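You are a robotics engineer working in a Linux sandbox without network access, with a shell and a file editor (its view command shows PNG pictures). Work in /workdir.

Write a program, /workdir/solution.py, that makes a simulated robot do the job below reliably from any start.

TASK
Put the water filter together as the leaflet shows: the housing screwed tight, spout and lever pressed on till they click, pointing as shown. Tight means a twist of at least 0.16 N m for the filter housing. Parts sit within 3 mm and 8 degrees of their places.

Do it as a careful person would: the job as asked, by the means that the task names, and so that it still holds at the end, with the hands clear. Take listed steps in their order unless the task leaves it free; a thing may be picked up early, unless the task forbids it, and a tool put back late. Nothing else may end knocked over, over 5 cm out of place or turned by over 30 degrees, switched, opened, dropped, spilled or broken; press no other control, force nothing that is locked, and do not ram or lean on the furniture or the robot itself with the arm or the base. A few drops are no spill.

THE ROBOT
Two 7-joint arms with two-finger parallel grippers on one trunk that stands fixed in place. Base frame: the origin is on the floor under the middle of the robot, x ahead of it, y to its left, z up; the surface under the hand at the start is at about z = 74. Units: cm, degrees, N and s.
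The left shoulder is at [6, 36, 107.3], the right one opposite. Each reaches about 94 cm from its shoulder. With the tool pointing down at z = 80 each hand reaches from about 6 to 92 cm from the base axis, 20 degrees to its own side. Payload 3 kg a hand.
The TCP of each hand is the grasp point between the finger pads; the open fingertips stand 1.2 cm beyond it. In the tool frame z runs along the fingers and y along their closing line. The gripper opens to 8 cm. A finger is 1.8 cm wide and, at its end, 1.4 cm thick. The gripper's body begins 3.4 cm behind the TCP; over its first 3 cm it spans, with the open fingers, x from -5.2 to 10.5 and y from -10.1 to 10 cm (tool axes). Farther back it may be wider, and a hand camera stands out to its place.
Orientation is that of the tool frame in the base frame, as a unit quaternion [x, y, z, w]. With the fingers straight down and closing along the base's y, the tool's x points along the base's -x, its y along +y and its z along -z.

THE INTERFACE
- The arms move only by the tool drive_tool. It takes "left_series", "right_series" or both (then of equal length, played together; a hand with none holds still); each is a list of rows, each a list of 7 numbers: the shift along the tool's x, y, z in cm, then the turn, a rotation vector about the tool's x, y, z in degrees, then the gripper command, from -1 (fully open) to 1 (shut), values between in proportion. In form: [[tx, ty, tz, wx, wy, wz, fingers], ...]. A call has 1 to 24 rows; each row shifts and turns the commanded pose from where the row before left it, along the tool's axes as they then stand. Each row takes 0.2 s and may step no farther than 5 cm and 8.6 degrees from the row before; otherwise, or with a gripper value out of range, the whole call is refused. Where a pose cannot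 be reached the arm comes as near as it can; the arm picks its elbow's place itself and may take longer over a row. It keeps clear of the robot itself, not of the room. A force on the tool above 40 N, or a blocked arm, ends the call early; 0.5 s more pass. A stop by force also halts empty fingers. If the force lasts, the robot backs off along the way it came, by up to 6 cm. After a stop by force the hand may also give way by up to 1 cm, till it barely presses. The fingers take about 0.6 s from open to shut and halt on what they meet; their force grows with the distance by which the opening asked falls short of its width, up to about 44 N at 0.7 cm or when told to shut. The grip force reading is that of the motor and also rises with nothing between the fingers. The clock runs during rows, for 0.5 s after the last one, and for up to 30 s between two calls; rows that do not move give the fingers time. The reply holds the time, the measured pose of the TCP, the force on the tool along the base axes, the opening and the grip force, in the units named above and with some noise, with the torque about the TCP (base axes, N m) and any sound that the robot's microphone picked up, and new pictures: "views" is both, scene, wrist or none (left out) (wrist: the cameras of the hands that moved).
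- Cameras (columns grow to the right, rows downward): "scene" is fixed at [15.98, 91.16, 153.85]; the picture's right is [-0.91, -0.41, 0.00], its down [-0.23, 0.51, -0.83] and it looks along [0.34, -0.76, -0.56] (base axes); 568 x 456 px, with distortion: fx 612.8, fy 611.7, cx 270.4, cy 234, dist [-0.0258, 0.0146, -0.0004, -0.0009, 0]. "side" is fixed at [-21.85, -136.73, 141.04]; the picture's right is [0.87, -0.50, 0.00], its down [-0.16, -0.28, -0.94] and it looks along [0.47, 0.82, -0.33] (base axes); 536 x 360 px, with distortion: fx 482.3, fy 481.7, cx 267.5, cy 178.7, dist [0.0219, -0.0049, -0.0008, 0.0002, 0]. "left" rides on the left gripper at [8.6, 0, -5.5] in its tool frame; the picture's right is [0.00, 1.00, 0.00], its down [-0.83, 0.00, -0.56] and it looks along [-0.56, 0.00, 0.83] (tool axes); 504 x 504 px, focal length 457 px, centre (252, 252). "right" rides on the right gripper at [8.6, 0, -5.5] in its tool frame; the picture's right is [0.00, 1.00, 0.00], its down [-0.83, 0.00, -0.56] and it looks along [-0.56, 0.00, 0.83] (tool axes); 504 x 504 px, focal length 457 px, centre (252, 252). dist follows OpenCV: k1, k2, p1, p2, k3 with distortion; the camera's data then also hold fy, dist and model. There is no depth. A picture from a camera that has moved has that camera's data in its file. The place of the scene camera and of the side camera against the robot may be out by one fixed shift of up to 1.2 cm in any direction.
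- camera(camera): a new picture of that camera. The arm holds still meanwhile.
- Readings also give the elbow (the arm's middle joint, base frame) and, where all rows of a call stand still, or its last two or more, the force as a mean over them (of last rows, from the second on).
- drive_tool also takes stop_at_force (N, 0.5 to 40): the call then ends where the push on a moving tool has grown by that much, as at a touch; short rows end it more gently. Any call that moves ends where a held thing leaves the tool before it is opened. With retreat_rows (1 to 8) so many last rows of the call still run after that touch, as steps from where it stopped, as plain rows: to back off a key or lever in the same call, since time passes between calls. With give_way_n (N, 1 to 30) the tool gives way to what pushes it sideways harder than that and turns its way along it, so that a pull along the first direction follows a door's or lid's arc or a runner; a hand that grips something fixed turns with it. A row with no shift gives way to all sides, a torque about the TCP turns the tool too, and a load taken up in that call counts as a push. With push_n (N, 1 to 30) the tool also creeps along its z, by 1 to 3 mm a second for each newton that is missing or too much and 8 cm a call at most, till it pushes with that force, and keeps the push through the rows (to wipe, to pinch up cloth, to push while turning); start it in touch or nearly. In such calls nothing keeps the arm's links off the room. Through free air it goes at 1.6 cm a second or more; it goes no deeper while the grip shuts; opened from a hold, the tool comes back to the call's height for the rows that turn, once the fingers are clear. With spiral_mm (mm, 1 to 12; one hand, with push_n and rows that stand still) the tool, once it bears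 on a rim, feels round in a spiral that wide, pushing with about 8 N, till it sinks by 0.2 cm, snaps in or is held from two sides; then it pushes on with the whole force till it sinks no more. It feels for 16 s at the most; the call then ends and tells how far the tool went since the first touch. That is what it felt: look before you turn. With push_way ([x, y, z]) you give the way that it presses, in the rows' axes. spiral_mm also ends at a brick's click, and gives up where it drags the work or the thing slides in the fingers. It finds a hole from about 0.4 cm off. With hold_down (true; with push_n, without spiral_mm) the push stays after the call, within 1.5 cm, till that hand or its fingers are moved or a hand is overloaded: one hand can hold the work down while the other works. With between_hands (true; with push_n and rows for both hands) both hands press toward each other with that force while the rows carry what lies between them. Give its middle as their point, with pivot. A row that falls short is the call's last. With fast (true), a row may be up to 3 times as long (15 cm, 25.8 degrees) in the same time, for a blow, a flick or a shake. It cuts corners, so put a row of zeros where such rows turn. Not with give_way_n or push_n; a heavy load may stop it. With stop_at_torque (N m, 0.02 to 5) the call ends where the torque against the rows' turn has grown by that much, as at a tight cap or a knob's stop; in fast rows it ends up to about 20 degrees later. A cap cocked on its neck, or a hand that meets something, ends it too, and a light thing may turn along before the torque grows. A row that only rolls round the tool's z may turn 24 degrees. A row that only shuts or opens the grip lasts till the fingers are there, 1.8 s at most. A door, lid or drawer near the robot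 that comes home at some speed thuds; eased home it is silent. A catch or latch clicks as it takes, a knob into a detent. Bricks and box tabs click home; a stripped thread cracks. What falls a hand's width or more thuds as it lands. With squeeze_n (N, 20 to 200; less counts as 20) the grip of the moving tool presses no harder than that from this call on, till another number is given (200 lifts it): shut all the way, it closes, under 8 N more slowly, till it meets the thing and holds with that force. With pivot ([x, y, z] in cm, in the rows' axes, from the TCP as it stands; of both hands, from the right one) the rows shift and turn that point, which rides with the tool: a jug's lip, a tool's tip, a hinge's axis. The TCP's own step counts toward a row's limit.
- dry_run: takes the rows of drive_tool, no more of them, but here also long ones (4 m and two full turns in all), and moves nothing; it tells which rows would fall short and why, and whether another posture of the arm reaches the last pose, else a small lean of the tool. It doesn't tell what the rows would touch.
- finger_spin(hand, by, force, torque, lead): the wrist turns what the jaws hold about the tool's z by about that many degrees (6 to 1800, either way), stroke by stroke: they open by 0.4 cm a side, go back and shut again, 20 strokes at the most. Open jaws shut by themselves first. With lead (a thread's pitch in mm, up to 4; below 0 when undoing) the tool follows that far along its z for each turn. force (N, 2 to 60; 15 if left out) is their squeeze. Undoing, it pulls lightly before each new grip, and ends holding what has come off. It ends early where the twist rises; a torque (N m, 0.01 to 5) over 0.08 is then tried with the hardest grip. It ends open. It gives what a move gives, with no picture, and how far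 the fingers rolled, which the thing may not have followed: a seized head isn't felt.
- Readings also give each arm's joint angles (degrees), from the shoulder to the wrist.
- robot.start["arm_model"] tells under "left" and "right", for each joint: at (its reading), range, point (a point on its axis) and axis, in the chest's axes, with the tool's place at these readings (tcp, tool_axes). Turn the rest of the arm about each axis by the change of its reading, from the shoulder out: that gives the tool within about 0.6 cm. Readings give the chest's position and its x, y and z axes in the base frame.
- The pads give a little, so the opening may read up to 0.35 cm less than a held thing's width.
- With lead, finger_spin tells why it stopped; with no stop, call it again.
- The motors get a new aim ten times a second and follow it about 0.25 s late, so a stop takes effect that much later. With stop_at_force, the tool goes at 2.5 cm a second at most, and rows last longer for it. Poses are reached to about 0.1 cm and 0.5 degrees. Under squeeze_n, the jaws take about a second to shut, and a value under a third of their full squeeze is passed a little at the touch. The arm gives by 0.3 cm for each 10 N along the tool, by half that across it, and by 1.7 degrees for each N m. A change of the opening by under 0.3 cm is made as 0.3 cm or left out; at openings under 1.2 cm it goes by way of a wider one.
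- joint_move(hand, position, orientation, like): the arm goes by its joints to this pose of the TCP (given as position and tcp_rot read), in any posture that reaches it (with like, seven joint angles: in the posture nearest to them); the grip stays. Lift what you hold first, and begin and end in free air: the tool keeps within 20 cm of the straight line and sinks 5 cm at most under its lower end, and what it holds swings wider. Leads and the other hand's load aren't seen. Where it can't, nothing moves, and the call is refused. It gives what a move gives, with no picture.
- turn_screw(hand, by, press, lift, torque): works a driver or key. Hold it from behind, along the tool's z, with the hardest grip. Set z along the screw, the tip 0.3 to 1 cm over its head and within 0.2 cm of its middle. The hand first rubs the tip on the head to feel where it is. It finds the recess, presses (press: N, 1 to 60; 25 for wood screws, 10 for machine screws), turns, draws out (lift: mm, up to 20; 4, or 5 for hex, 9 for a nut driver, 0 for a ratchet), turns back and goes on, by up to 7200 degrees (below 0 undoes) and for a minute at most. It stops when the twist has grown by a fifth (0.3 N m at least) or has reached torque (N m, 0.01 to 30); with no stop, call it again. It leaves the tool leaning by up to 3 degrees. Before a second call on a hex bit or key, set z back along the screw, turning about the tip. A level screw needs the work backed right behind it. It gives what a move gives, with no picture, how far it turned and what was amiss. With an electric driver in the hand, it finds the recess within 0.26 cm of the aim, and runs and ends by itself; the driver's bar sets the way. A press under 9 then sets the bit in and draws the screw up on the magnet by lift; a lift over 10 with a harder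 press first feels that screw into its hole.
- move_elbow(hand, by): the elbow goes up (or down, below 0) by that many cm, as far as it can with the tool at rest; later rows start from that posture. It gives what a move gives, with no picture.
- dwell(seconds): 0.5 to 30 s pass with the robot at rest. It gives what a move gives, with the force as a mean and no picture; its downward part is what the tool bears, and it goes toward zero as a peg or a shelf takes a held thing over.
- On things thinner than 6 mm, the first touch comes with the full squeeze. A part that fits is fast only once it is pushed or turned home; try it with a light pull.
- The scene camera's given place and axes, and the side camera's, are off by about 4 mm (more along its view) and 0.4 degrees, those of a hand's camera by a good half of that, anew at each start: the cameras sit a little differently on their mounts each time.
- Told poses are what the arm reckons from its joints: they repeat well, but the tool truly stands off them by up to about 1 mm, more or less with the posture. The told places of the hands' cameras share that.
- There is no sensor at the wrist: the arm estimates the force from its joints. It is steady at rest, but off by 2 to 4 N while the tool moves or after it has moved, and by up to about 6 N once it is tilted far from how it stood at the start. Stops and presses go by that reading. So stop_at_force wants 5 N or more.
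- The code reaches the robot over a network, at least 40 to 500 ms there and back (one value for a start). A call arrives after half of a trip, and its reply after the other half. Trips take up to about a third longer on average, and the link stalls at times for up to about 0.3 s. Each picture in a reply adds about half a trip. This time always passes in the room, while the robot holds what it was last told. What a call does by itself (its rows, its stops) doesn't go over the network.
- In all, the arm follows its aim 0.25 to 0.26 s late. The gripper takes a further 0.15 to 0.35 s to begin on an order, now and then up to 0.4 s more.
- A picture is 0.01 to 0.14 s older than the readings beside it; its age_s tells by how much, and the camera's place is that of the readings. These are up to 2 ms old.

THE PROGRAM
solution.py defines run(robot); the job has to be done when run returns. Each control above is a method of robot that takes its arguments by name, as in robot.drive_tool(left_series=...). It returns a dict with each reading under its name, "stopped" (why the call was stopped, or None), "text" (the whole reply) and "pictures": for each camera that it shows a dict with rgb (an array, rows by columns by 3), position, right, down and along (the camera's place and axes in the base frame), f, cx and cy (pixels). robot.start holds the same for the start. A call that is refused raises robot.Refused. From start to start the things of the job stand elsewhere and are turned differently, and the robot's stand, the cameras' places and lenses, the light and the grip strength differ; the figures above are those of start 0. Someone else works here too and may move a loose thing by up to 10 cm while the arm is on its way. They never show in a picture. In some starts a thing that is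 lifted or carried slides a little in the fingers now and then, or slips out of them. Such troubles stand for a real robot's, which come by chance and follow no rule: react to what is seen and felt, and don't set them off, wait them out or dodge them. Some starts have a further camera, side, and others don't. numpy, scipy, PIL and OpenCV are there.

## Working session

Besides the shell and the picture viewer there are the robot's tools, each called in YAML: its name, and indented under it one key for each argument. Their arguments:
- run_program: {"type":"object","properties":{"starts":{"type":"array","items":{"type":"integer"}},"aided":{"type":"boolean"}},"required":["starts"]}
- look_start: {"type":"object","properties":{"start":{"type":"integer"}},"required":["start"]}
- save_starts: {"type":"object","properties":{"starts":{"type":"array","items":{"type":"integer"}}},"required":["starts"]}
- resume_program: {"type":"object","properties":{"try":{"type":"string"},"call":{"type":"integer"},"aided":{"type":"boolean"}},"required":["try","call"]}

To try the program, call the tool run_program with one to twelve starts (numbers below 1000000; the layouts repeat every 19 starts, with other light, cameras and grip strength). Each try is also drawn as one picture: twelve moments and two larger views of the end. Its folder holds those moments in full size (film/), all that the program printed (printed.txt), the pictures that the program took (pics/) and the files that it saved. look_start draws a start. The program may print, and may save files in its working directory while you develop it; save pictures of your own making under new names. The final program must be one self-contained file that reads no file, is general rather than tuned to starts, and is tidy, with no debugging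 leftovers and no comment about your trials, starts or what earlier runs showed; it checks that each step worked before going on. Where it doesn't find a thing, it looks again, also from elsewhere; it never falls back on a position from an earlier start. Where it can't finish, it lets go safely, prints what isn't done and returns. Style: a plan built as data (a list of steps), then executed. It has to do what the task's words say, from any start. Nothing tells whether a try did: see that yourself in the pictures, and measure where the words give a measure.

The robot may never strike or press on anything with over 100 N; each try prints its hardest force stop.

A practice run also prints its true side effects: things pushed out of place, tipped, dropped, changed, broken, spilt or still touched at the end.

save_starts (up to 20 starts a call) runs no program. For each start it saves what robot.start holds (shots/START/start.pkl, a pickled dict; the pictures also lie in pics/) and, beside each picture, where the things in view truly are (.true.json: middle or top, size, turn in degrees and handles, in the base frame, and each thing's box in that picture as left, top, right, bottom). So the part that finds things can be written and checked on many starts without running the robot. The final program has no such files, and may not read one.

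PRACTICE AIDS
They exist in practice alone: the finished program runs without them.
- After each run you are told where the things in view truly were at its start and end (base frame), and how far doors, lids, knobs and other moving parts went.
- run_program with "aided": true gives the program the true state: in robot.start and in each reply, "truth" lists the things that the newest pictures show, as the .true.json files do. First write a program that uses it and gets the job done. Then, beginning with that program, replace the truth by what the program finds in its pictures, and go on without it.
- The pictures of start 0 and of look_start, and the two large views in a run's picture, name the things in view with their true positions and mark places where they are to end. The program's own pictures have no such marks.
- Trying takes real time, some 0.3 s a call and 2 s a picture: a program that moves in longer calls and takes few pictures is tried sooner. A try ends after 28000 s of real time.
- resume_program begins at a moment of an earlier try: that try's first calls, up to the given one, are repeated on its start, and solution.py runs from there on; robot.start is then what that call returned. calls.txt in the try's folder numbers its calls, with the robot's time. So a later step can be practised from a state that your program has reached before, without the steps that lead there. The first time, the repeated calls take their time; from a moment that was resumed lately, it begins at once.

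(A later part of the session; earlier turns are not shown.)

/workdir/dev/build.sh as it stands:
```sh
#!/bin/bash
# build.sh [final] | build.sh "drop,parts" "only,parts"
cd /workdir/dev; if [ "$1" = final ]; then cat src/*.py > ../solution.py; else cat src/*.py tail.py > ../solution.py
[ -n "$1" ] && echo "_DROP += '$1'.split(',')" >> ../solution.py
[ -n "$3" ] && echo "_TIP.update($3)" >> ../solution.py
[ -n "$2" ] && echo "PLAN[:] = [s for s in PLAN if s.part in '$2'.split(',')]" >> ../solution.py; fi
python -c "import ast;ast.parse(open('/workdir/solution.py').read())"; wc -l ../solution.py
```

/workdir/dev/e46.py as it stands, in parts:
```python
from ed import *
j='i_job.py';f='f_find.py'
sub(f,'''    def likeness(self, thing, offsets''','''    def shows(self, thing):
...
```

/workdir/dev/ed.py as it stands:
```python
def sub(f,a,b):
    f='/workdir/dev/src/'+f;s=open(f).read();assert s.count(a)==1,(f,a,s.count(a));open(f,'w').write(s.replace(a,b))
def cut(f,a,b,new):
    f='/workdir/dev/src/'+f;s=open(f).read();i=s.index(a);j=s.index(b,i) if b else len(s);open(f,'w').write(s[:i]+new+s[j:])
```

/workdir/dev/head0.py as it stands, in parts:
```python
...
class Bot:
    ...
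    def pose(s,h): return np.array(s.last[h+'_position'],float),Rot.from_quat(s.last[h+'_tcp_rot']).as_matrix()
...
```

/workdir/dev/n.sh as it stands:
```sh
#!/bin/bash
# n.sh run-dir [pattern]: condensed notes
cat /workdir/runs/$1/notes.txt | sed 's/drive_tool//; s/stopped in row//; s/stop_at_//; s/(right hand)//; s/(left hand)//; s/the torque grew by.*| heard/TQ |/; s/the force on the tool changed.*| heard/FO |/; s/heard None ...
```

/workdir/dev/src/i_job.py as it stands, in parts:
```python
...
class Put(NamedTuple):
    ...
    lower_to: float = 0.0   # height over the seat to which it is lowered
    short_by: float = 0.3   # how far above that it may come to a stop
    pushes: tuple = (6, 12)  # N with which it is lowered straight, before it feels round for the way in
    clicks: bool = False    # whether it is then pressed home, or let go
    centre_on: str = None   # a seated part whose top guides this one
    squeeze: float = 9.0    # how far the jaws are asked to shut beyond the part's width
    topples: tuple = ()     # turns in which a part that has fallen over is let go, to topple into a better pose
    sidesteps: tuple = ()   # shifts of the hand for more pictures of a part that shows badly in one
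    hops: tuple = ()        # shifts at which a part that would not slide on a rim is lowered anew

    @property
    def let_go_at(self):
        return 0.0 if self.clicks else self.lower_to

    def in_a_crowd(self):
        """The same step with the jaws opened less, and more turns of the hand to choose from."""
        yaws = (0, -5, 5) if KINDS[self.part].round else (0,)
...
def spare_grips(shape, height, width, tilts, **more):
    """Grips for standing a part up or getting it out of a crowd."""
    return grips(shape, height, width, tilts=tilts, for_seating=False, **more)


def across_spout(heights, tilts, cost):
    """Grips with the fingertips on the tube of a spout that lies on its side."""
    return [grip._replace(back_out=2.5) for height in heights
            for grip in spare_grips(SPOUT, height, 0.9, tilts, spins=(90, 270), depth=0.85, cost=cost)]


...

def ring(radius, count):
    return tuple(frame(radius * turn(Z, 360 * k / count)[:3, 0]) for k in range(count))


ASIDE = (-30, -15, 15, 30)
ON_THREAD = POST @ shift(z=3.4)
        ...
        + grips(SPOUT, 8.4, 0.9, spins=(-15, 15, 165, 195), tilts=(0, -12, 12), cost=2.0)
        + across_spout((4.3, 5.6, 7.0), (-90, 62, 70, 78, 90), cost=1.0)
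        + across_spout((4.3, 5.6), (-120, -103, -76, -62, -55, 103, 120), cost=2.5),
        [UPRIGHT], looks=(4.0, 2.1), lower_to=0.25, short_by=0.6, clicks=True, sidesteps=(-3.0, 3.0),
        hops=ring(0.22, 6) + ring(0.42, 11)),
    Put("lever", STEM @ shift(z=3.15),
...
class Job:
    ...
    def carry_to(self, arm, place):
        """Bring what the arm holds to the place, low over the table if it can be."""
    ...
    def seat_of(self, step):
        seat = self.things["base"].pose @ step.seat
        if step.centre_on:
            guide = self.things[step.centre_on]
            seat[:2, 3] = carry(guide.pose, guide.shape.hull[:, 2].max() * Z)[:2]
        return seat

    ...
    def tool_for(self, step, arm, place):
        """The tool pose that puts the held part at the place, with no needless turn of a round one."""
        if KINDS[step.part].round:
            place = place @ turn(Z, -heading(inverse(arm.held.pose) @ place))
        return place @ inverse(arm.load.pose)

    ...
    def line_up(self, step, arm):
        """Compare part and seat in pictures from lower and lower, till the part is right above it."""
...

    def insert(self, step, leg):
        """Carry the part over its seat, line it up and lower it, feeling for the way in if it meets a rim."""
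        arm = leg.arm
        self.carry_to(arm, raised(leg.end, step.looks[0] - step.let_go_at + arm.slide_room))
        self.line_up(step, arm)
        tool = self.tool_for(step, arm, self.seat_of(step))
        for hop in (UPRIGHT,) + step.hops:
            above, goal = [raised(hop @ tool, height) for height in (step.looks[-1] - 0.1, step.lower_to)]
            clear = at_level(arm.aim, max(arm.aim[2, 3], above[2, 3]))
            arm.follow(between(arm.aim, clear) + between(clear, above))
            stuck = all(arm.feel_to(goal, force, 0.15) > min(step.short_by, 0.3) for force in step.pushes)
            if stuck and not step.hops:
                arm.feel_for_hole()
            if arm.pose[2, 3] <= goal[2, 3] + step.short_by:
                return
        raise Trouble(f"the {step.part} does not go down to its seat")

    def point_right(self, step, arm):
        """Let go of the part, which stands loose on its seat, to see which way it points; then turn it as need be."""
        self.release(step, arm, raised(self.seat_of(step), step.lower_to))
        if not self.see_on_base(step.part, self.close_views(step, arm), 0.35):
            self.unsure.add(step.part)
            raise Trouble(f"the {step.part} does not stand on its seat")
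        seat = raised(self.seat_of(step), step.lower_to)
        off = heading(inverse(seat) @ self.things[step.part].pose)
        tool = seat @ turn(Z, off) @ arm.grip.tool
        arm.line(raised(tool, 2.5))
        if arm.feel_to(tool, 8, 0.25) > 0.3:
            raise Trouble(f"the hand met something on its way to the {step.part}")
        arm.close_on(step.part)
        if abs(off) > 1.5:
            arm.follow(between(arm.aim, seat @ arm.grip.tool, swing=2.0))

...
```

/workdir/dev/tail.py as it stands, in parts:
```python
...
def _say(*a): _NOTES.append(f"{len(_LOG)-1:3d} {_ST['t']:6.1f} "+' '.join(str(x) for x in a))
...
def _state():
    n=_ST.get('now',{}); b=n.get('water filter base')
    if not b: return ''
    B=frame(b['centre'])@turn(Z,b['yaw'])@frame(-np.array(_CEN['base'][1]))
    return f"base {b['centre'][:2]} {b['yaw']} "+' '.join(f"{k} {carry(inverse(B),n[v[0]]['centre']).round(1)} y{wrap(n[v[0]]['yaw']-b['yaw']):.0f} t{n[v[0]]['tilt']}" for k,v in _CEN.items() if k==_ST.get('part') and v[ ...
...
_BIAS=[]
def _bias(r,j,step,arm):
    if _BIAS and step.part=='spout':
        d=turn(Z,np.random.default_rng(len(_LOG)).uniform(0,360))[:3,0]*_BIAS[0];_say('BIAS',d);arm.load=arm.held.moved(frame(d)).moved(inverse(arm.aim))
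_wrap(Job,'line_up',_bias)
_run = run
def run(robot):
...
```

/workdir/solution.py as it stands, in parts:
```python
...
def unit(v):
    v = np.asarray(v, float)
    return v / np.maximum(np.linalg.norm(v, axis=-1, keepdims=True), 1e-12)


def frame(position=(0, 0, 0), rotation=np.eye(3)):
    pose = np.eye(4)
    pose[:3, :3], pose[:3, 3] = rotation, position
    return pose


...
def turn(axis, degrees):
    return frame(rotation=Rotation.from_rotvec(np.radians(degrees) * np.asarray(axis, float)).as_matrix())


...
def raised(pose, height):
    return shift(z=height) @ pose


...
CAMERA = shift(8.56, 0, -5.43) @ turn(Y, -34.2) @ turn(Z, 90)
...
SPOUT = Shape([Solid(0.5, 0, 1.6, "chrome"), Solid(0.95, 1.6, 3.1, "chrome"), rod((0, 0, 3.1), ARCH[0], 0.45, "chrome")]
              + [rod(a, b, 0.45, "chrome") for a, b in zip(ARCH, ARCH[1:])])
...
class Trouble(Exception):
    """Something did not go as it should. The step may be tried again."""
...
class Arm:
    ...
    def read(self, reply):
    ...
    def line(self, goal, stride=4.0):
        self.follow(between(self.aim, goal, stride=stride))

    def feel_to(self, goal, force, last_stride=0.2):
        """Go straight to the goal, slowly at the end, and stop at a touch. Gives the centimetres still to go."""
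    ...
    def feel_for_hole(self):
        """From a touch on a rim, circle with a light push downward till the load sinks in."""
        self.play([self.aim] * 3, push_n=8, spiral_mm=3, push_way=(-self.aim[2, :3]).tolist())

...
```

```bash
cd /workdir/dev; cat > /tmp/e.py <<'EOF'
import sys; sys.path.insert(0,'/workdir/dev')
from ed import sub,cut
cut('i_job.py','    def insert(self, step, leg):','    def point_right','''    def lower(self, step, arm, hop):
        """Lower the part, `hop` farther from the camera than its seat seems to be. True if it goes down."""
        seat = self.seat_of(step)
        away = unit((seat - arm.aim @ CAMERA)[:3, 3] * (1, 1, 0))
        tool = frame(hop * away) @ self.tool_for(step, arm, seat)
        arm.line(raised(tool, step.looks[-1] - 0.1))
        goal = raised(tool, step.lower_to)
        if all(arm.feel_to(goal, force, 0.15) > min(step.short_by, 0.3) for force in step.pushes) and not step.hops:
            arm.feel_for_hole()
        return arm.pose[2, 3] <= goal[2, 3] + step.short_by

    def insert(self, step, leg):
        """Carry the part over its seat, line it up and lower it, feeling for the way in if it meets a rim."""
        arm = leg.arm
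        self.carry_to(arm, raised(leg.end, step.looks[0] - step.let_go_at + arm.slide_room))
        for hop in (0.0,) + step.hops:
            self.line_up(step, arm)
            if self.lower(step, arm, hop):
                return
            arm.line(raised(arm.aim, 1.0))
        raise Trouble(f"the {step.part} does not go down to its seat")

''')
sub('i_job.py','''def ring(radius, count):
    return tuple(frame(radius * turn(Z, 360 * k / count)[:3, 0]) for k in range(count))


''','')
sub('i_job.py','hops=ring(0.22, 6) + ring(0.42, 11)),','hops=(0.13, -0.13, 0.26, -0.26, 0.39, -0.39)),')
sub('i_job.py','# shifts at which a part that would not slide on a rim is lowered anew','# shifts at which a part that tips when it is slid over a rim is lowered anew instead')
sub('i_job.py','''            for grip in spare_grips(SPOUT, height, 0.9, tilts, spins=(90, 270), depth=0.85, cost=cost)]''','''            for grip in spare_grips(SPOUT, height, 0.9, tilts, spins=(90, 270), depth=0.85, cost=cost + height / 5)]''')
sub('i_job.py','(-90, 62, 70, 78, 90), cost=1.0)','(-90, 62, 70, 78, 90), cost=0.0)')
sub('i_job.py','(-120, -103, -76, -62, -55, 103, 120), cost=2.5)','(-120, -103, -76, -62, -55, 103, 120), cost=1.5)')
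s=open('/workdir/dev/tail.py').read()
i=s.index('def _bias');j=s.index('_run = run')
s=s[:i]+'''_lower=Job.lower
def _low(j,step,arm,hop):
    b=_BIAS[0] if _BIAS and step.part=='spout' else 0
    _say('LOWER',hop,'bias',b);r=_lower(j,step,arm,hop+b);_say('  down',r,_state());return r
Job.lower=_low
'''+s[j:]
open('/workdir/dev/tail.py','w').write(s)
EOF
python /tmp/e.py; ./build.sh "" "spout"; printf "_BIAS.append(0.26)\nMOST_TROUBLES=2\n" >> ../solution.py; tail -4 ../solution.py
```

```text
2076 ../solution.py
    finally: pickle.dump(_LOG, open('log.pkl', 'wb')); open('notes.txt','w').write('\n'.join(_NOTES)+'\n')
PLAN[:] = [s for s in PLAN if s.part in 'spout'.split(',')]
_BIAS.append(0.26)
MOST_TROUBLES=2
```

run_program:
  starts: [1011,1012,1013,1014]
  aided: true

```text
start 1011: the program ran to its end; ended at 135 s after 77 calls; force stops 0; side effects: none; picture: runs/056_start1011/film.png
truly, at the start (base frame, cm): water filter base middle [66.1, 0.2, 76.9], turned 83.0 degrees; rubber seal middle [54.9, 9.0, 74.6], turned 79.0 degrees; carbon cartridge middle [49.5, 15.0, 77.6], turned 80.0 degrees; pleated sleeve middle [79.4, 17.3, 78.2], turned -88.0 degrees; cartridge stopper middle [44.3, -18.5, 75.3], turned -99.0 degrees; filter housing middle [72.2, -20.0, 77.6], turned -78.0 degrees; filter spout middle [57.7, -22.8, 81.1], turned -76.0 degrees; filter lever middle [54.8, 18.6, 74.9], turned -14.0 degrees; spout stand middle [56.5, -18.3, 75.3], turned -76.0 degrees; divider middle [51.5, -47.9, 77.0], turned -180.0 degrees; upper tier middle [67.5, -45.0, 75.6], turned -180.0 degrees; divider middle [51.5, -52.1, 77.0], turned -180.0 degrees; divider rack middle [51.5, -50.0, 75.1], turned -90.0 degrees; sesame brittle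 packet middle [58.5, 36.8, 75.3], turned -2.0 degrees; leaflet middle [90.2, -15.0, 87.3], turned -90.0 degrees; inner lid middle [67.5, -54.5, 74.9], turned -180.0 degrees
truly, at the end (base frame, cm): water filter base middle [66.1, 0.2, 76.9], turned 83.0 degrees; rubber seal middle [54.9, 9.0, 74.6], turned 79.0 degrees; carbon cartridge middle [49.5, 15.0, 77.6], turned 80.0 degrees; pleated sleeve middle [79.4, 17.3, 78.2], turned -88.0 degrees; cartridge stopper middle [44.3, -18.5, 75.3], turned -99.0 degrees; filter housing middle [72.2, -20.0, 77.6], turned -78.0 degrees; filter spout middle [66.2, 7.9, 83.0], turned 82.0 degrees; filter lever middle [54.8, 18.6, 74.9], turned -14.0 degrees; divider middle [51.5, -52.1, 77.0], turned -180.0 degrees; divider middle [51.5, -47.9, 77.0], turned -180.0 degrees; teal mailer right front ear middle [45.6, 53.4, 74.1], turned to -0.0 degrees (shut 90.0, open 0.0); divider rack middle [51.5, -50.0, 75.1], turned -90.0 degrees; teal mailer front wall middle [45.5, 64.0, 74.1], turned to 0.0 degrees (shut 90.0, open 0.0); teal mailer right outer wall middle [53.5, 52.8, 74.1], turned to -0.0 degrees (shut 90.0, open 0.0); teal mailer right inner wall middle [53.5, 46.9, 74.1], turned to 0.0 degrees (shut 90.0, open 0.0); teal mailer middle [53.5, 64.0, 74.1], turned -90.0 degrees
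truly, parts that move: teal mailer right inner wall turns from 90 (shut) to 0 (open) degrees: 0 at the start, 0 to 0 on the way, 0 at the end; teal mailer right front ear turns from 90 (shut) to 0 (open) degrees: -0 at the start, -0 to -0 on the way, -0 at the end; teal mailer front wall turns from 90 (shut) to 0 (open) degrees: 0 at the start, 0 to 0 on the way, 0 at the end; teal mailer right outer wall turns from 90 (shut) to 0 (open) degrees: -0 at the start, -0 to -0 on the way, -0 at the end; teal mailer right back ear turns from 90 (shut) to 0 (open) degrees: 0 at the start, 0 to 0 on the way, 0 at the end; teal mailer left front ear turns from 90 (shut) to 0 (open) degrees: -0 at the start, -0 to -0 on the way, -0 at the end

start 1012: the program ran to its end; ended at 113 s after 63 calls; force stops 0; side effects: none; picture: runs/056_start1012/film.png
truly, at the start (base frame, cm): water filter base middle [55.6, -5.1, 76.9], turned -76.0 degrees; rubber seal middle [61.2, 21.6, 74.6], turned -30.0 degrees; carbon cartridge middle [66.8, 28.8, 77.6], turned 51.0 degrees; pleated sleeve middle [33.7, 27.1, 78.2], turned 13.0 degrees; cartridge stopper middle [55.3, -20.6, 75.3], turned -56.0 degrees; filter housing middle [37.8, 7.3, 77.6], turned -91.0 degrees; filter spout middle [38.6, -23.5, 81.1], turned -81.0 degrees; filter lever middle [53.0, 13.4, 74.9], turned -172.0 degrees; spout stand middle [37.8, -18.9, 75.3], turned -81.0 degrees; leaflet middle [76.8, -9.3, 87.3], turned -95.0 degrees; upper tier middle [57.5, -40.0, 75.6], turned -180.0 degrees; divider middle [41.5, -42.9, 77.0], turned -180.0 degrees; divider middle [41.5, -47.1, 77.0], turned -180.0 degrees; divider rack middle [41.5, -45.0, 75.1], turned -90.0 degrees;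 inner lid middle [57.5, -49.5, 74.9], turned -180.0 degrees; sesame brittle packet middle [48.5, 41.8, 75.3], turned -2.0 degrees
truly, at the end (base frame, cm): water filter base middle [55.6, -5.1, 76.9], turned -76.0 degrees; rubber seal middle [61.2, 21.6, 74.6], turned -30.0 degrees; carbon cartridge middle [66.8, 28.8, 77.6], turned 51.0 degrees; pleated sleeve middle [33.7, 27.1, 78.2], turned 13.0 degrees; cartridge stopper middle [55.3, -20.6, 75.3], turned -56.0 degrees; filter housing middle [37.8, 7.3, 77.6], turned -91.0 degrees; filter spout middle [58.3, -12.3, 83.0], turned -77.0 degrees; filter lever middle [53.0, 13.4, 74.9], turned -172.0 degrees; divider middle [41.5, -47.1, 77.0], turned -180.0 degrees; divider middle [41.5, -42.9, 77.0], turned -180.0 degrees; divider rack middle [41.5, -45.0, 75.1], turned -90.0 degrees; teal mailer right inner wall middle [43.5, 51.8, 74.1], turned to 0.0 degrees (shut 90.0, open 0.0); teal mailer right outer wall middle [43.5, 57.7, 74.1], turned to -0.0 degrees (shut 90.0, open 0.0); sesame brittle packet middle [48.5, 41.8, 75.3], turned -2.0 degrees; omelette cup middle [42.5, -69.5, 76.1], turned -99.0 degrees; teal mailer right back ear middle [51.4, 58.4, 74.1], turned to 0.0 degrees (shut 90.0, open 0.0)
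truly, parts that move: teal mailer right inner wall turns from 90 (shut) to 0 (open) degrees: 0 at the start, 0 to 0 on the way, 0 at the end; teal mailer right outer wall turns from 90 (shut) to 0 (open) degrees: -0 at the start, -0 to -0 on the way, -0 at the end; teal mailer right back ear turns from 90 (shut) to 0 (open) degrees: 0 at the start, 0 to 0 on the way, 0 at the end; teal mailer front wall turns from 90 (shut) to 0 (open) degrees: 0 at the start, 0 to 0 on the way, 0 at the end; teal mailer back wall turns from 90 (shut) to 0 (open) degrees: -0 at the start, -0 to -0 on the way, -0 at the end; teal mailer right lid wing turns from 90 (shut) to 0 (open) degrees: 0 at the start, 0 to 0 on the way, 0 at the end

start 1013: the program ran to its end; ended at 117 s after 78 calls; force stops 0; side effects: none; picture: runs/056_start1013/film.png
truly, at the start (base frame, cm): water filter base middle [67.5, -3.3, 76.9], turned -130.0 degrees; rubber seal middle [43.4, 10.4, 74.6], turned -156.0 degrees; carbon cartridge middle [61.1, 21.6, 77.6], turned 40.0 degrees; pleated sleeve middle [49.1, -1.5, 78.2], turned -163.0 degrees; cartridge stopper middle [44.5, -10.7, 75.3], turned -49.0 degrees; filter housing middle [71.3, -22.5, 77.6], turned 109.0 degrees; filter spout middle [56.8, -27.3, 81.1], turned -91.0 degrees; filter lever middle [49.8, 13.2, 74.9], turned 127.0 degrees; spout stand middle [56.8, -22.6, 75.3], turned -91.0 degrees; divider middle [51.5, -42.9, 77.0], turned -180.0 degrees; divider middle [51.5, -47.1, 77.0], turned -180.0 degrees; upper tier middle [67.5, -40.0, 75.6], turned -180.0 degrees; sesame brittle packet middle [58.5, 41.8, 75.3], turned -2.0 degrees; divider rack middle [51.5, -45.0, 75.1], turned -90.0 degrees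; inner lid middle [67.5, -49.5, 74.9], turned -180.0 degrees; teal mailer right inner wall middle [53.5, 51.8, 74.1], turned to 0.0 degrees (shut 90.0, open 0.0)
truly, at the end (base frame, cm): water filter base middle [67.5, -3.3, 76.9], turned -130.0 degrees; rubber seal middle [43.4, 10.4, 74.6], turned -156.0 degrees; carbon cartridge middle [61.1, 21.6, 77.6], turned 40.0 degrees; pleated sleeve middle [49.1, -1.5, 78.2], turned -163.0 degrees; cartridge stopper middle [44.5, -10.7, 75.3], turned -49.0 degrees; filter housing middle [71.3, -22.5, 77.6], turned 109.0 degrees; filter spout middle [63.2, -9.7, 83.0], turned -132.0 degrees; filter lever middle [49.8, 13.2, 74.9], turned 127.0 degrees; divider middle [51.5, -47.1, 77.0], turned -180.0 degrees; divider middle [51.5, -42.9, 77.0], turned -180.0 degrees; teal mailer right front ear middle [45.6, 58.4, 74.1], turned to -0.0 degrees (shut 90.0, open 0.0); divider rack middle [51.5, -45.0, 75.1], turned -90.0 degrees; teal mailer right inner wall middle [53.5, 51.8, 74.1], turned to 0.0 degrees (shut 90.0, open 0.0); teal mailer right wall top middle [53.5, 54.8, 74.1], turned to 0.0 degrees (shut 90.0, open 0.0); teal mailer right outer wall middle [53.5, 57.7, 74.1], turned to -0.0 degrees (shut 90.0, open 0.0); teal mailer front wall middle [45.5, 69.0, 74.1], turned to 0.0 degrees (shut 90.0, open 0.0)
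truly, parts that move: teal mailer right inner wall turns from 90 (shut) to 0 (open) degrees: 0 at the start, 0 to 0 on the way, 0 at the end; teal mailer right front ear turns from 90 (shut) to 0 (open) degrees: -0 at the start, -0 to -0 on the way, -0 at the end; teal mailer right wall top turns from 90 (shut) to 0 (open) degrees: 0 at the start, 0 to 0 on the way, 0 at the end; teal mailer right outer wall turns from 90 (shut) to 0 (open) degrees: -0 at the start, -0 to -0 on the way, -0 at the end; teal mailer front wall turns from 90 (shut) to 0 (open) degrees: 0 at the start, 0 to 0 on the way, 0 at the end; teal mailer right back ear turns from 90 (shut) to 0 (open) degrees: 0 at the start, 0 to 0 on the way, 0 at the end

start 1014: the program ran to its end; ended at 116 s after 78 calls; force stops 0; side effects: none; picture: runs/056_start1014/film.png
truly, at the start (base frame, cm): water filter base middle [48.0, -8.4, 76.9], turned 13.0 degrees; rubber seal middle [65.1, -9.3, 74.6], turned 36.0 degrees; carbon cartridge middle [71.5, 17.1, 77.6], turned 100.0 degrees; pleated sleeve middle [47.2, 7.1, 78.2], turned -90.0 degrees; cartridge stopper middle [31.5, -9.6, 75.3], turned 31.0 degrees; filter housing middle [59.2, -28.7, 77.6], turned 44.0 degrees; filter spout middle [45.8, -37.6, 81.1], turned -66.0 degrees; filter lever middle [63.4, 0.9, 74.9], turned -161.0 degrees; spout stand middle [43.8, -33.3, 75.3], turned -66.0 degrees; upper tier middle [57.5, -50.0, 75.6], turned -180.0 degrees; sesame brittle packet middle [48.5, 31.8, 75.3], turned -2.0 degrees; divider middle [41.5, -52.9, 77.0], turned -180.0 degrees; leaflet middle [80.8, -7.4, 87.3], turned -90.0 degrees; divider middle [41.5, -57.1, 77.0], turned -180.0 degrees;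 divider rack middle [41.5, -55.0, 75.1], turned -90.0 degrees; inner lid middle [57.5, -59.5, 74.9], turned -180.0 degrees
truly, at the end (base frame, cm): water filter base middle [48.0, -8.4, 76.9], turned 13.0 degrees; rubber seal middle [65.1, -9.3, 74.6], turned 36.0 degrees; carbon cartridge middle [71.5, 17.1, 77.6], turned 100.0 degrees; pleated sleeve middle [47.2, 7.1, 78.2], turned -90.0 degrees; cartridge stopper middle [31.5, -9.6, 75.3], turned 31.0 degrees; filter housing middle [59.2, -28.7, 77.6], turned 44.0 degrees; filter spout middle [55.2, -5.8, 83.0], turned 14.0 degrees; filter lever middle [63.4, 0.9, 74.9], turned -161.0 degrees; divider middle [41.5, -52.9, 77.0], turned -180.0 degrees; divider middle [41.5, -57.1, 77.0], turned -180.0 degrees; divider rack middle [41.5, -55.0, 75.1], turned -90.0 degrees; teal mailer right front ear middle [35.6, 48.4, 74.1], turned to -0.0 degrees (shut 90.0, open 0.0); teal mailer right outer wall middle [43.5, 47.8, 74.1], turned to -0.0 degrees (shut 90.0, open 0.0); teal mailer front wall middle [35.5, 59.0, 74.1], turned to 0.0 degrees (shut 90.0, open 0.0); teal mailer middle [43.5, 59.0, 74.1], turned -90.0 degrees; teal mailer right wall top middle [43.5, 44.8, 74.1], turned to 0.0 degrees (shut 90.0, open 0.0)
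truly, parts that move: teal mailer right front ear turns from 90 (shut) to 0 (open) degrees: -0 at the start, -0 to -0 on the way, -0 at the end; teal mailer right outer wall turns from 90 (shut) to 0 (open) degrees: -0 at the start, -0 to -0 on the way, -0 at the end; teal mailer front wall turns from 90 (shut) to 0 (open) degrees: 0 at the start, 0 to 0 on the way, 0 at the end; teal mailer right wall top turns from 90 (shut) to 0 (open) degrees: 0 at the start, 0 to 0 on the way, 0 at the end; teal mailer right inner wall turns from 90 (shut) to 0 (open) degrees: 0 at the start, 0 to 0 on the way, 0 at the end; teal mailer right back ear turns from 90 (shut) to 0 (open) degrees: 0 at the start, 0 to 0 on the way, 0 at the end; teal mailer back wall turns from 90 (shut) to 0 (open) degrees: -0 at the start, -0 to -0 on the way, -0 at the end
```

```bash
cd /workdir/dev; for s in 1011 1012 1013 1014; do ./n.sh 056_start$s 'LOWER|down' 120; echo; done; ./build.sh "spout" "spout"; printf "MOST_TROUBLES=4\n" >> ../solution.py
```

```text
 35   75.6 LOWER 0.0 bias 0.26
 38   81.3   down False base [66.1, 0.2] 83.0 spout [ 8.   1.8 10.4] y-1 t1
 42   84.2 LOWER 0.13 bias 0.26
 45   90.0   down False base [66.1, 0.2] 83.0 spout [ 8.2  1.8 10.4] y0 t1
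 49   92.9 LOWER -0.13 bias 0.26
 52   99.2   down True base [66.1, 0.2] 83.0 spout [7.8 1.8 9.2] y0 t1

 35   72.7 LOWER 0.0 bias 0.26
 37   77.3   down True base [55.6, -5.1] -76.0 spout [7.8 1.9 9.2] y1 t1

 36   67.0 LOWER 0.0 bias 0.26
 39   71.7   down False base [67.5, -3.3] -130.0 spout [ 7.9  1.8 10.5] y-1 t1
 43   74.0 LOWER 0.13 bias 0.26
 46   78.9   down False base [67.5, -3.3] -130.0 spout [ 8.   1.8 10.5] y-2 t1
 50   81.2 LOWER -0.13 bias 0.26
 53   86.2   down True base [67.5, -3.3] -130.0 spout [7.7 1.6 9.2] y-2 t0

 35   66.3 LOWER 0.0 bias 0.26
 38   70.8   down False base [48.0, -8.4] 13.0 spout [ 7.9  1.9 10.5] y3 t1
 42   73.0 LOWER 0.13 bias 0.26
 45   77.6   down False base [48.0, -8.4] 13.0 spout [ 8.   1.9 10.4] y3 t0
 49   79.9 LOWER -0.13 bias 0.26
 52   85.1   down True base [48.0, -8.4] 13.0 spout [7.7 1.9 9.2] y3 t1

2077 ../solution.py
```

run_program:
  starts: [1002,1004,1006,1015,1016,1017]
  aided: true

```text
start 1002: the program ran to its end; ended at 196 s after 105 calls; force stops 0; side effects: none; picture: runs/057_start1002/film.png
truly, at the start (base frame, cm): water filter base middle [52.4, -8.3, 76.9], turned -97.0 degrees; rubber seal middle [36.7, -4.8, 74.6], turned -56.0 degrees; carbon cartridge middle [28.9, 13.9, 77.6], turned 35.0 degrees; pleated sleeve middle [41.7, 6.9, 78.2], turned -107.0 degrees; cartridge stopper middle [33.6, 3.6, 75.3], turned -24.0 degrees; filter housing middle [48.0, -30.1, 77.6], turned -88.0 degrees; filter spout middle [32.2, -32.6, 81.1], turned -105.0 degrees; filter lever middle [59.3, 4.9, 74.9], turned -46.0 degrees; upper tier middle [52.5, -50.0, 75.6], turned -180.0 degrees; divider middle [36.5, -52.9, 77.0], turned -180.0 degrees; divider middle [36.5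, -57.1, 77.0], turned -180.0 degrees; inner lid middle [52.5, -59.5, 74.9], turned -180.0 degrees; spout stand middle [33.5, -28.1, 75.3], turned -105.0 degrees; divider rack middle [36.5, -55.0, 75.1], turned -90.0 degrees; leaflet middle [75.5, -5.3, 87.3], turned -83.0 degrees; sesame brittle packet middle [43.5, 31.8, 75.3], turned -2.0 degrees
truly, at the end (base frame, cm): water filter base middle [52.4, -8.3, 76.9], turned -97.0 degrees; rubber seal middle [36.7, -4.8, 74.6], turned -56.0 degrees; carbon cartridge middle [28.9, 13.9, 77.6], turned 35.0 degrees; pleated sleeve middle [41.7, 6.9, 78.2], turned -107.0 degrees; cartridge stopper middle [33.6, 3.6, 75.3], turned -24.0 degrees; filter housing middle [48.0, -30.1, 77.6], turned -88.0 degrees; filter spout middle [38.0, -34.7, 74.8], turned -150.0 degrees; filter lever middle [59.3, 4.9, 74.9], turned -46.0 degrees; divider middle [36.5, -52.9, 77.0], turned -180.0 degrees; divider middle [36.5, -57.1, 77.0], turned -180.0 degrees; divider rack middle [36.5, -55.0, 75.1], turned -90.0 degrees; teal mailer right outer wall middle [38.5, 47.7, 74.1], turned to -0.0 degrees (shut 90.0, open 0.0); teal mailer middle [38.5, 59.0, 74.1], turned -90.0 degrees; teal mailer right wall top middle [38.5, 44.8, 74.1], turned to 0.0 degrees (shut 90.0, open 0.0); teal mailer right front ear middle [30.6, 48.4, 74.1], turned to -0.0 degrees (shut 90.0, open 0.0); teal mailer right back ear middle [46.4, 48.4, 74.1], turned to 0.0 degrees (shut 90.0, open 0.0)
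truly, parts that move: teal mailer right outer wall turns from 90 (shut) to 0 (open) degrees: -0 at the start, -0 to -0 on the way, -0 at the end; teal mailer right front ear turns from 90 (shut) to 0 (open) degrees: -0 at the start, -0 to -0 on the way, -0 at the end; teal mailer right back ear turns from 90 (shut) to 0 (open) degrees: 0 at the start, 0 to 0 on the way, 0 at the end; teal mailer right inner wall turns from 90 (shut) to 0 (open) degrees: 0 at the start, 0 to 0 on the way, 0 at the end; teal mailer front wall turns from 90 (shut) to 0 (open) degrees: 0 at the start, 0 to 0 on the way, 0 at the end; teal mailer back wall turns from 90 (shut) to 0 (open) degrees: -0 at the start, -0 to -0 on the way, -0 at the end; teal mailer right lid wing turns from 90 (shut) to 0 (open) degrees: 0 at the start, 0 to 0 on the way, 0 at the end; teal mailer right wall top turns from 90 (shut) to 0 (open) degrees: 0 at the start, 0 to 0 on the way, 0 at the end
Setback while trying to press the spout on till it clicks: a part slipped out of the left hand
Setback while trying to press the spout on till it clicks: no hand can bring the spout to its seat
Setback while trying to press the spout on till it clicks: no hand can bring the spout to its seat
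Setback while trying to press the spout on till it clicks: the spout is not to be seen
Not done: press the spout on till it clicks: the spout is not to be seen

start 1004: the program ran to its end; ended at 278 s after 167 calls; force stops 0; side effects: none; picture: runs/057_start1004/film.png
truly, at the start (base frame, cm): water filter base middle [58.6, 7.8, 76.9], turned 99.0 degrees; rubber seal middle [39.3, 17.1, 74.6], turned 63.0 degrees; carbon cartridge middle [71.6, 21.0, 77.6], turned 105.0 degrees; pleated sleeve middle [60.0, 30.4, 78.2], turned 120.0 degrees; cartridge stopper middle [39.8, -5.8, 75.3], turned -121.0 degrees; filter housing middle [67.8, -10.6, 77.6], turned 168.0 degrees; filter spout middle [54.3, -17.6, 81.1], turned -82.0 degrees; filter lever middle [45.8, 18.4, 74.9], turned 94.0 degrees; spout stand middle [53.6, -13.0, 75.3], turned -82.0 degrees; divider middle [46.5, -37.9, 77.0], turned -180.0 degrees; sesame brittle packet middle [53.5, 46.8, 75.3], turned -2.0 degrees; divider middle [46.5, -42.1, 77.0], turned -180.0 degrees; divider rack middle [46.5, -40.0, 75.1], turned -90.0 degrees; leaflet middle [87.5, 10.1, 87.3], turned -92.0 degrees; upper tier middle [62.5, -35.0, 75.6], turned -180.0 degrees; inner lid middle [62.5, -44.5, 74.9], turned -180.0 degrees
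truly, at the end (base frame, cm): water filter base middle [58.6, 7.8, 76.9], turned 99.0 degrees; rubber seal middle [39.3, 17.1, 74.6], turned 63.0 degrees; carbon cartridge middle [71.6, 21.0, 77.6], turned 105.0 degrees; pleated sleeve middle [60.0, 30.4, 78.2], turned 120.0 degrees; cartridge stopper middle [39.8, -5.8, 75.3], turned -121.0 degrees; filter housing middle [67.8, -10.6, 77.6], turned 168.0 degrees; filter spout middle [56.5, 15.3, 83.0], turned 100.0 degrees; filter lever middle [45.8, 18.4, 74.9], turned 94.0 degrees; divider middle [46.5, -42.1, 77.0], turned -180.0 degrees; divider middle [46.5, -37.9, 77.0], turned -180.0 degrees; omelette cup middle [47.5, -64.5, 76.1], turned -99.0 degrees; teal mailer right inner wall middle [48.5, 56.9, 74.1], turned to 0.0 degrees (shut 90.0, open 0.0); divider rack middle [46.5, -40.0, 75.1], turned -90.0 degrees; sesame brittle packet middle [53.5, 46.8, 75.3], turned -2.0 degrees; rice tier middle [59.5, -60.0, 76.1], turned -90.0 degrees; bean cup middle [47.0, -74.0, 76.1], turned -84.0 degrees
truly, parts that move: teal mailer right inner wall turns from 90 (shut) to 0 (open) degrees: 0 at the start, 0 to 0 on the way, 0 at the end; teal mailer right front ear turns from 90 (shut) to 0 (open) degrees: -0 at the start, -0 to -0 on the way, -0 at the end; teal mailer front wall turns from 90 (shut) to 0 (open) degrees: 0 at the start, 0 to 0 on the way, 0 at the end; teal mailer right wall top turns from 90 (shut) to 0 (open) degrees: 0 at the start, 0 to 0 on the way, 0 at the end; teal mailer right outer wall turns from 90 (shut) to 0 (open) degrees: -0 at the start, -0 to -0 on the way, -0 at the end
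Setback while trying to press the spout on till it clicks: a part slipped out of the right hand
Setback while trying to press the spout on till it clicks: the spout does not go down to its seat

start 1006: the program ran to its end; ended at 194 s after 112 calls; force stops 0; side effects: none; picture: runs/057_start1006/film.png
truly, at the start (base frame, cm): water filter base middle [59.2, -7.8, 76.9], turned 12.0 degrees; rubber seal middle [55.5, 26.1, 74.6], turned -92.0 degrees; carbon cartridge middle [61.4, 18.1, 77.6], turned -106.0 degrees; pleated sleeve middle [49.9, 17.6, 78.2], turned 5.0 degrees; cartridge stopper middle [42.3, 18.0, 75.3], turned 87.0 degrees; filter housing middle [40.3, 8.6, 77.6], turned -7.0 degrees; filter spout middle [41.1, -25.5, 81.1], turned -73.0 degrees; filter lever middle [57.0, 6.6, 74.9], turned 175.0 degrees; sesame brittle packet middle [48.5, 41.8, 75.3], turned -2.0 degrees; upper tier middle [57.5, -40.0, 75.6], turned -180.0 degrees; spout stand middle [39.8, -21.1, 75.3], turned -73.0 degrees; divider middle [41.5, -42.9, 77.0], turned -180.0 degrees; divider middle [41.5, -47.1, 77.0], turned -180.0 degrees; inner lid middle [57.5, -49.5, 74.9], turned -180.0 degrees; divider rack middle [41.5, -45.0, 75.1], turned -90.0 degrees; teal mailer right inner wall middle [43.5, 51.9, 74.1], turned to 0.0 degrees (shut 90.0, open 0.0)
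truly, at the end (base frame, cm): water filter base middle [59.2, -7.8, 76.9], turned 12.0 degrees; rubber seal middle [55.5, 26.1, 74.6], turned -92.0 degrees; carbon cartridge middle [61.4, 18.1, 77.6], turned -106.0 degrees; pleated sleeve middle [49.9, 17.6, 78.2], turned 5.0 degrees; cartridge stopper middle [42.3, 18.0, 75.3], turned 87.0 degrees; filter housing middle [40.3, 8.6, 77.6], turned -7.0 degrees; filter spout middle [66.6, -5.3, 83.0], turned 12.0 degrees; filter lever middle [57.0, 6.6, 74.9], turned 175.0 degrees; divider middle [41.5, -47.1, 77.0], turned -180.0 degrees; divider middle [41.5, -42.9, 77.0], turned -180.0 degrees; divider rack middle [41.5, -45.0, 75.1], turned -90.0 degrees; teal mailer right inner wall middle [43.5, 51.9, 74.1], turned to 0.0 degrees (shut 90.0, open 0.0); teal mailer right wall top middle [43.5, 54.8, 74.1], turned to 0.0 degrees (shut 90.0, open 0.0); teal mailer right front ear middle [35.6, 58.4, 74.1], turned to -0.0 degrees (shut 90.0, open 0.0); teal mailer right outer wall middle [43.5, 57.8, 74.1], turned to -0.0 degrees (shut 90.0, open 0.0); sesame brittle packet middle [48.5, 41.8, 75.3], turned -2.0 degrees
truly, parts that move: teal mailer right inner wall turns from 90 (shut) to 0 (open) degrees: 0 at the start, 0 to 0 on the way, 0 at the end; teal mailer right wall top turns from 90 (shut) to 0 (open) degrees: 0 at the start, 0 to 0 on the way, 0 at the end; teal mailer right front ear turns from 90 (shut) to 0 (open) degrees: -0 at the start, -0 to -0 on the way, -0 at the end; teal mailer right outer wall turns from 90 (shut) to 0 (open) degrees: -0 at the start, -0 to -0 on the way, -0 at the end; teal mailer right back ear turns from 90 (shut) to 0 (open) degrees: 0 at the start, 0 to 0 on the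 way, 0 at the end; teal mailer front wall turns from 90 (shut) to 0 (open) degrees: 0 at the start, 0 to 0 on the way, 0 at the end
Setback while trying to press the spout on till it clicks: a part slipped out of the left hand

start 1015: the program ran to its end; ended at 238 s after 151 calls; force stops 0; side effects: none; picture: runs/057_start1015/film.png
truly, at the start (base frame, cm): water filter base middle [50.4, 17.1, 76.9], turned -176.0 degrees; rubber seal middle [56.1, 31.0, 74.6], turned -94.0 degrees; carbon cartridge middle [45.7, 36.7, 77.6], turned -34.0 degrees; pleated sleeve middle [57.6, 2.1, 78.2], turned -82.0 degrees; cartridge stopper middle [35.8, -8.1, 75.3], turned -52.0 degrees; filter housing middle [57.9, -16.6, 77.6], turned 160.0 degrees; filter spout middle [49.1, -5.5, 81.1], turned -73.0 degrees; filter lever middle [32.1, 15.6, 74.9], turned 2.0 degrees; spout stand middle [47.8, -1.0, 75.3], turned -74.0 degrees; divider middle [41.5, -32.9, 77.0], turned -180.0 degrees; upper tier middle [57.5, -30.0, 75.6], turned -180.0 degrees; sesame brittle packet middle [48.5, 51.8, 75.3], turned -2.0 degrees; leaflet middle [81.8, 8.8, 87.3], turned -86.0 degrees; divider rack middle [41.5, -35.0, 75.1], turned -90.0 degrees; divider middle [41.5, -37.1, 77.0], turned -180.0 degrees
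truly, at the end (base frame, cm): water filter base middle [50.4, 17.1, 76.9], turned -176.0 degrees; rubber seal middle [56.1, 31.0, 74.6], turned -94.0 degrees; carbon cartridge middle [45.7, 36.7, 77.6], turned -34.0 degrees; pleated sleeve middle [57.6, 2.1, 78.2], turned -82.0 degrees; cartridge stopper middle [35.8, -8.1, 75.3], turned -52.0 degrees; filter housing middle [57.9, -16.6, 77.6], turned 160.0 degrees; filter spout middle [42.9, 15.4, 83.0], turned -171.0 degrees; filter lever middle [32.1, 15.6, 74.9], turned 2.0 degrees; omelette cup middle [42.5, -59.5, 76.1], turned -99.0 degrees; sesame brittle packet middle [48.5, 51.8, 75.3], turned -2.0 degrees; divider middle [41.5, -37.1, 77.0], turned -180.0 degrees; teal mailer right inner wall middle [43.5, 61.8, 74.1], turned to 0.0 degrees (shut 90.0, open 0.0); bean cup middle [42.0, -69.0, 76.1], turned -84.0 degrees; rice tier middle [54.5, -55.0, 76.1], turned -90.0 degrees; divider middle [41.5, -32.9, 77.0], turned -180.0 degrees; teal mailer right wall top middle [43.5, 64.8, 74.1], turned to 0.0 degrees (shut 90.0, open 0.0)
truly, parts that move: teal mailer right inner wall turns from 90 (shut) to 0 (open) degrees: 0 at the start, 0 to 0 on the way, 0 at the end; teal mailer right wall top turns from 90 (shut) to 0 (open) degrees: 0 at the start, 0 to 0 on the way, 0 at the end; teal mailer right front ear turns from 90 (shut) to 0 (open) degrees: -0 at the start, -0 to -0 on the way, -0 at the end; teal mailer right outer wall turns from 90 (shut) to 0 (open) degrees: -0 at the start, -0 to -0 on the way, -0 at the end; teal mailer right back ear turns from 90 (shut) to 0 (open) degrees: 0 at the start, 0 to 0 on the way, 0 at the end; teal mailer front wall turns from 90 (shut) to 0 (open)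 degrees: 0 at the start, 0 to 0 on the way, 0 at the end
Setback while trying to press the spout on till it clicks: a part slipped out of the left hand
Setback while trying to press the spout on till it clicks: no hand can bring the spout to its seat

start 1016: the program ran to its end; ended at 313 s after 182 calls; force stops 0; side effects: none; picture: runs/057_start1016/film.png
truly, at the start (base frame, cm): water filter base middle [53.9, 7.4, 76.9], turned 10.0 degrees; rubber seal middle [44.1, 21.6, 74.6], turned 122.0 degrees; carbon cartridge middle [33.8, 6.9, 77.6], turned -56.0 degrees; pleated sleeve middle [37.2, 31.5, 78.2], turned 124.0 degrees; cartridge stopper middle [51.6, -21.0, 75.3], turned 65.0 degrees; filter housing middle [46.7, -9.9, 77.6], turned 84.0 degrees; filter spout middle [33.3, -14.6, 81.1], turned -104.0 degrees; filter lever middle [30.3, 16.6, 74.9], turned 174.0 degrees; leaflet middle [77.6, 11.5, 87.3], turned -92.0 degrees; upper tier middle [52.5, -35.0, 75.6], turned -180.0 degrees; divider middle [36.5, -37.9, 77.0], turned -180.0 degrees; inner lid middle [52.5, -44.5, 74.9], turned -180.0 degrees; divider middle [36.5, -42.1, 77.0], turned -180.0 degrees; divider rack middle [36.5, -40.0, 75.1], turned -90.0 degrees; spout stand middle [34.5, -10.1, 75.3], turned -104.0 degrees; sesame brittle packet middle [43.5, 46.8, 75.3], turned -2.0 degrees
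truly, at the end (base frame, cm): water filter base middle [53.9, 7.4, 76.9], turned 10.0 degrees; rubber seal middle [44.1, 21.6, 74.6], turned 122.0 degrees; carbon cartridge middle [33.8, 6.9, 77.6], turned -56.0 degrees; pleated sleeve middle [37.2, 31.5, 78.2], turned 124.0 degrees; cartridge stopper middle [51.6, -21.0, 75.3], turned 65.0 degrees; filter housing middle [43.3, -9.5, 77.5], turned 173.0 degrees; filter spout middle [47.3, -13.6, 75.0], turned 132.0 degrees; filter lever middle [30.3, 16.6, 74.9], turned 174.0 degrees; divider middle [36.5, -42.1, 77.0], turned -180.0 degrees; sesame brittle packet middle [43.5, 46.8, 75.3], turned -2.0 degrees; divider middle [36.5, -37.9, 77.0], turned -180.0 degrees; teal mailer right inner wall middle [38.5, 56.8, 74.1], turned to 0.0 degrees (shut 90.0, open 0.0); omelette cup middle [37.5, -64.5, 76.1], turned -99.0 degrees; rice tier middle [49.5, -60.0, 76.1], turned -90.0 degrees; divider rack middle [36.5, -40.0, 75.1], turned -90.0 degrees; teal mailer right outer wall middle [38.5, 62.7, 74.1], turned to -0.0 degrees (shut 90.0, open 0.0)
truly, parts that move: teal mailer right inner wall turns from 90 (shut) to 0 (open) degrees: 0 at the start, 0 to 0 on the way, 0 at the end; teal mailer right outer wall turns from 90 (shut) to 0 (open) degrees: -0 at the start, -0 to -0 on the way, -0 at the end; teal mailer right front ear turns from 90 (shut) to 0 (open) degrees: -0 at the start, -0 to -0 on the way, -0 at the end; teal mailer right back ear turns from 90 (shut) to 0 (open) degrees: 0 at the start, 0 to 0 on the way, 0 at the end; teal mailer right lid wing turns from 90 (shut) to 0 (open) degrees: 0 at the start, 0 to 0 on the way, 0 at the end; teal mailer front wall turns from 90 (shut) to 0 (open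) degrees: 0 at the start, 0 to 0 on the way, 0 at the end; teal mailer right wall top turns from 90 (shut) to 0 (open) degrees: 0 at the start, 0 to 0 on the way, 0 at the end
Setback while trying to press the spout on till it clicks: a part slipped out of the left hand
Setback while trying to press the spout on till it clicks: a part slipped out of the left hand
Setback while trying to press the spout on till it clicks: the base is not where it was
Setback while trying to press the spout on till it clicks: the spout does not go down to its seat
Not done: press the spout on till it clicks: the spout does not go down to its seat

start 1017: the program ran to its end; ended at 188 s after 115 calls; force stops 0; side effects: none; picture: runs/057_start1017/film.png
truly, at the start (base frame, cm): water filter base middle [60.8, 3.9, 76.9], turned 140.0 degrees; rubber seal middle [58.6, 20.8, 74.6], turned 152.0 degrees; carbon cartridge middle [69.9, 27.0, 77.6], turned 47.0 degrees; pleated sleeve middle [45.0, 11.8, 78.2], turned 9.0 degrees; cartridge stopper middle [68.9, -16.7, 75.3], turned -48.0 degrees; filter housing middle [59.7, -25.9, 77.6], turned -1.0 degrees; filter spout middle [38.6, -13.1, 81.1], turned -88.0 degrees; filter lever middle [44.6, 4.5, 74.9], turned 120.0 degrees; sesame brittle packet middle [53.5, 41.8, 75.3], turned -2.0 degrees; upper tier middle [62.5, -40.0, 75.6], turned -180.0 degrees; inner lid middle [62.5, -49.5, 74.9], turned -180.0 degrees; divider rack middle [46.5, -45.0, 75.1], turned -90.0 degrees; leaflet middle [84.8, -5.8, 87.3], turned -93.0 degrees; teal mailer right inner wall middle [48.5, 51.8, 74.1], turned to 0.0 degrees (shut 90.0, open 0.0); teal mailer right wall top middle [48.5, 54.8, 74.1], turned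 to 0.0 degrees (shut 90.0, open 0.0); spout stand middle [38.4, -8.4, 75.3], turned -88.0 degrees
truly, at the end (base frame, cm): water filter base middle [60.8, 3.9, 76.9], turned 140.0 degrees; rubber seal middle [58.6, 20.8, 74.6], turned 152.0 degrees; carbon cartridge middle [69.9, 27.0, 77.6], turned 47.0 degrees; pleated sleeve middle [45.0, 11.8, 78.2], turned 9.0 degrees; cartridge stopper middle [68.9, -16.7, 75.3], turned -48.0 degrees; filter housing middle [59.7, -25.9, 77.6], turned -1.0 degrees; filter spout middle [54.4, 8.2, 83.0], turned 140.0 degrees; filter lever middle [44.6, 4.5, 74.9], turned 120.0 degrees; divider middle [46.5, -47.1, 77.0], turned -180.0 degrees; divider middle [46.5, -42.9, 77.0], turned -180.0 degrees; teal mailer right front ear middle [40.6, 58.4, 74.1], turned to -0.0 degrees (shut 90.0, open 0.0); divider rack middle [46.5, -45.0, 75.1], turned -90.0 degrees; teal mailer right inner wall middle [48.5, 51.8, 74.1], turned to 0.0 degrees (shut 90.0, open 0.0); teal mailer right wall top middle [48.5, 54.8, 74.1], turned to 0.0 degrees (shut 90.0, open 0.0); teal mailer right outer wall middle [48.5, 57.7, 74.1], turned to -0.0 degrees (shut 90.0, open 0.0); omelette cup middle [47.5, -69.5, 76.1], turned -99.0 degrees
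truly, parts that move: teal mailer right inner wall turns from 90 (shut) to 0 (open) degrees: 0 at the start, 0 to 0 on the way, 0 at the end; teal mailer right wall top turns from 90 (shut) to 0 (open) degrees: 0 at the start, 0 to 0 on the way, 0 at the end; teal mailer right back ear turns from 90 (shut) to 0 (open) degrees: 0 at the start, 0 to 0 on the way, 0 at the end; teal mailer right front ear turns from 90 (shut) to 0 (open) degrees: -0 at the start, -0 to -0 on the way, -0 at the end; teal mailer right outer wall turns from 90 (shut) to 0 (open) degrees: -0 at the start, -0 to -0 on the way, -0 at the end; teal mailer front wall turns from 90 (shut) to 0 (open) degrees: 0 at the start, 0 to 0 on the way, 0 at the end
Setback while trying to press the spout on till it clicks: a part slipped out of the left hand
```

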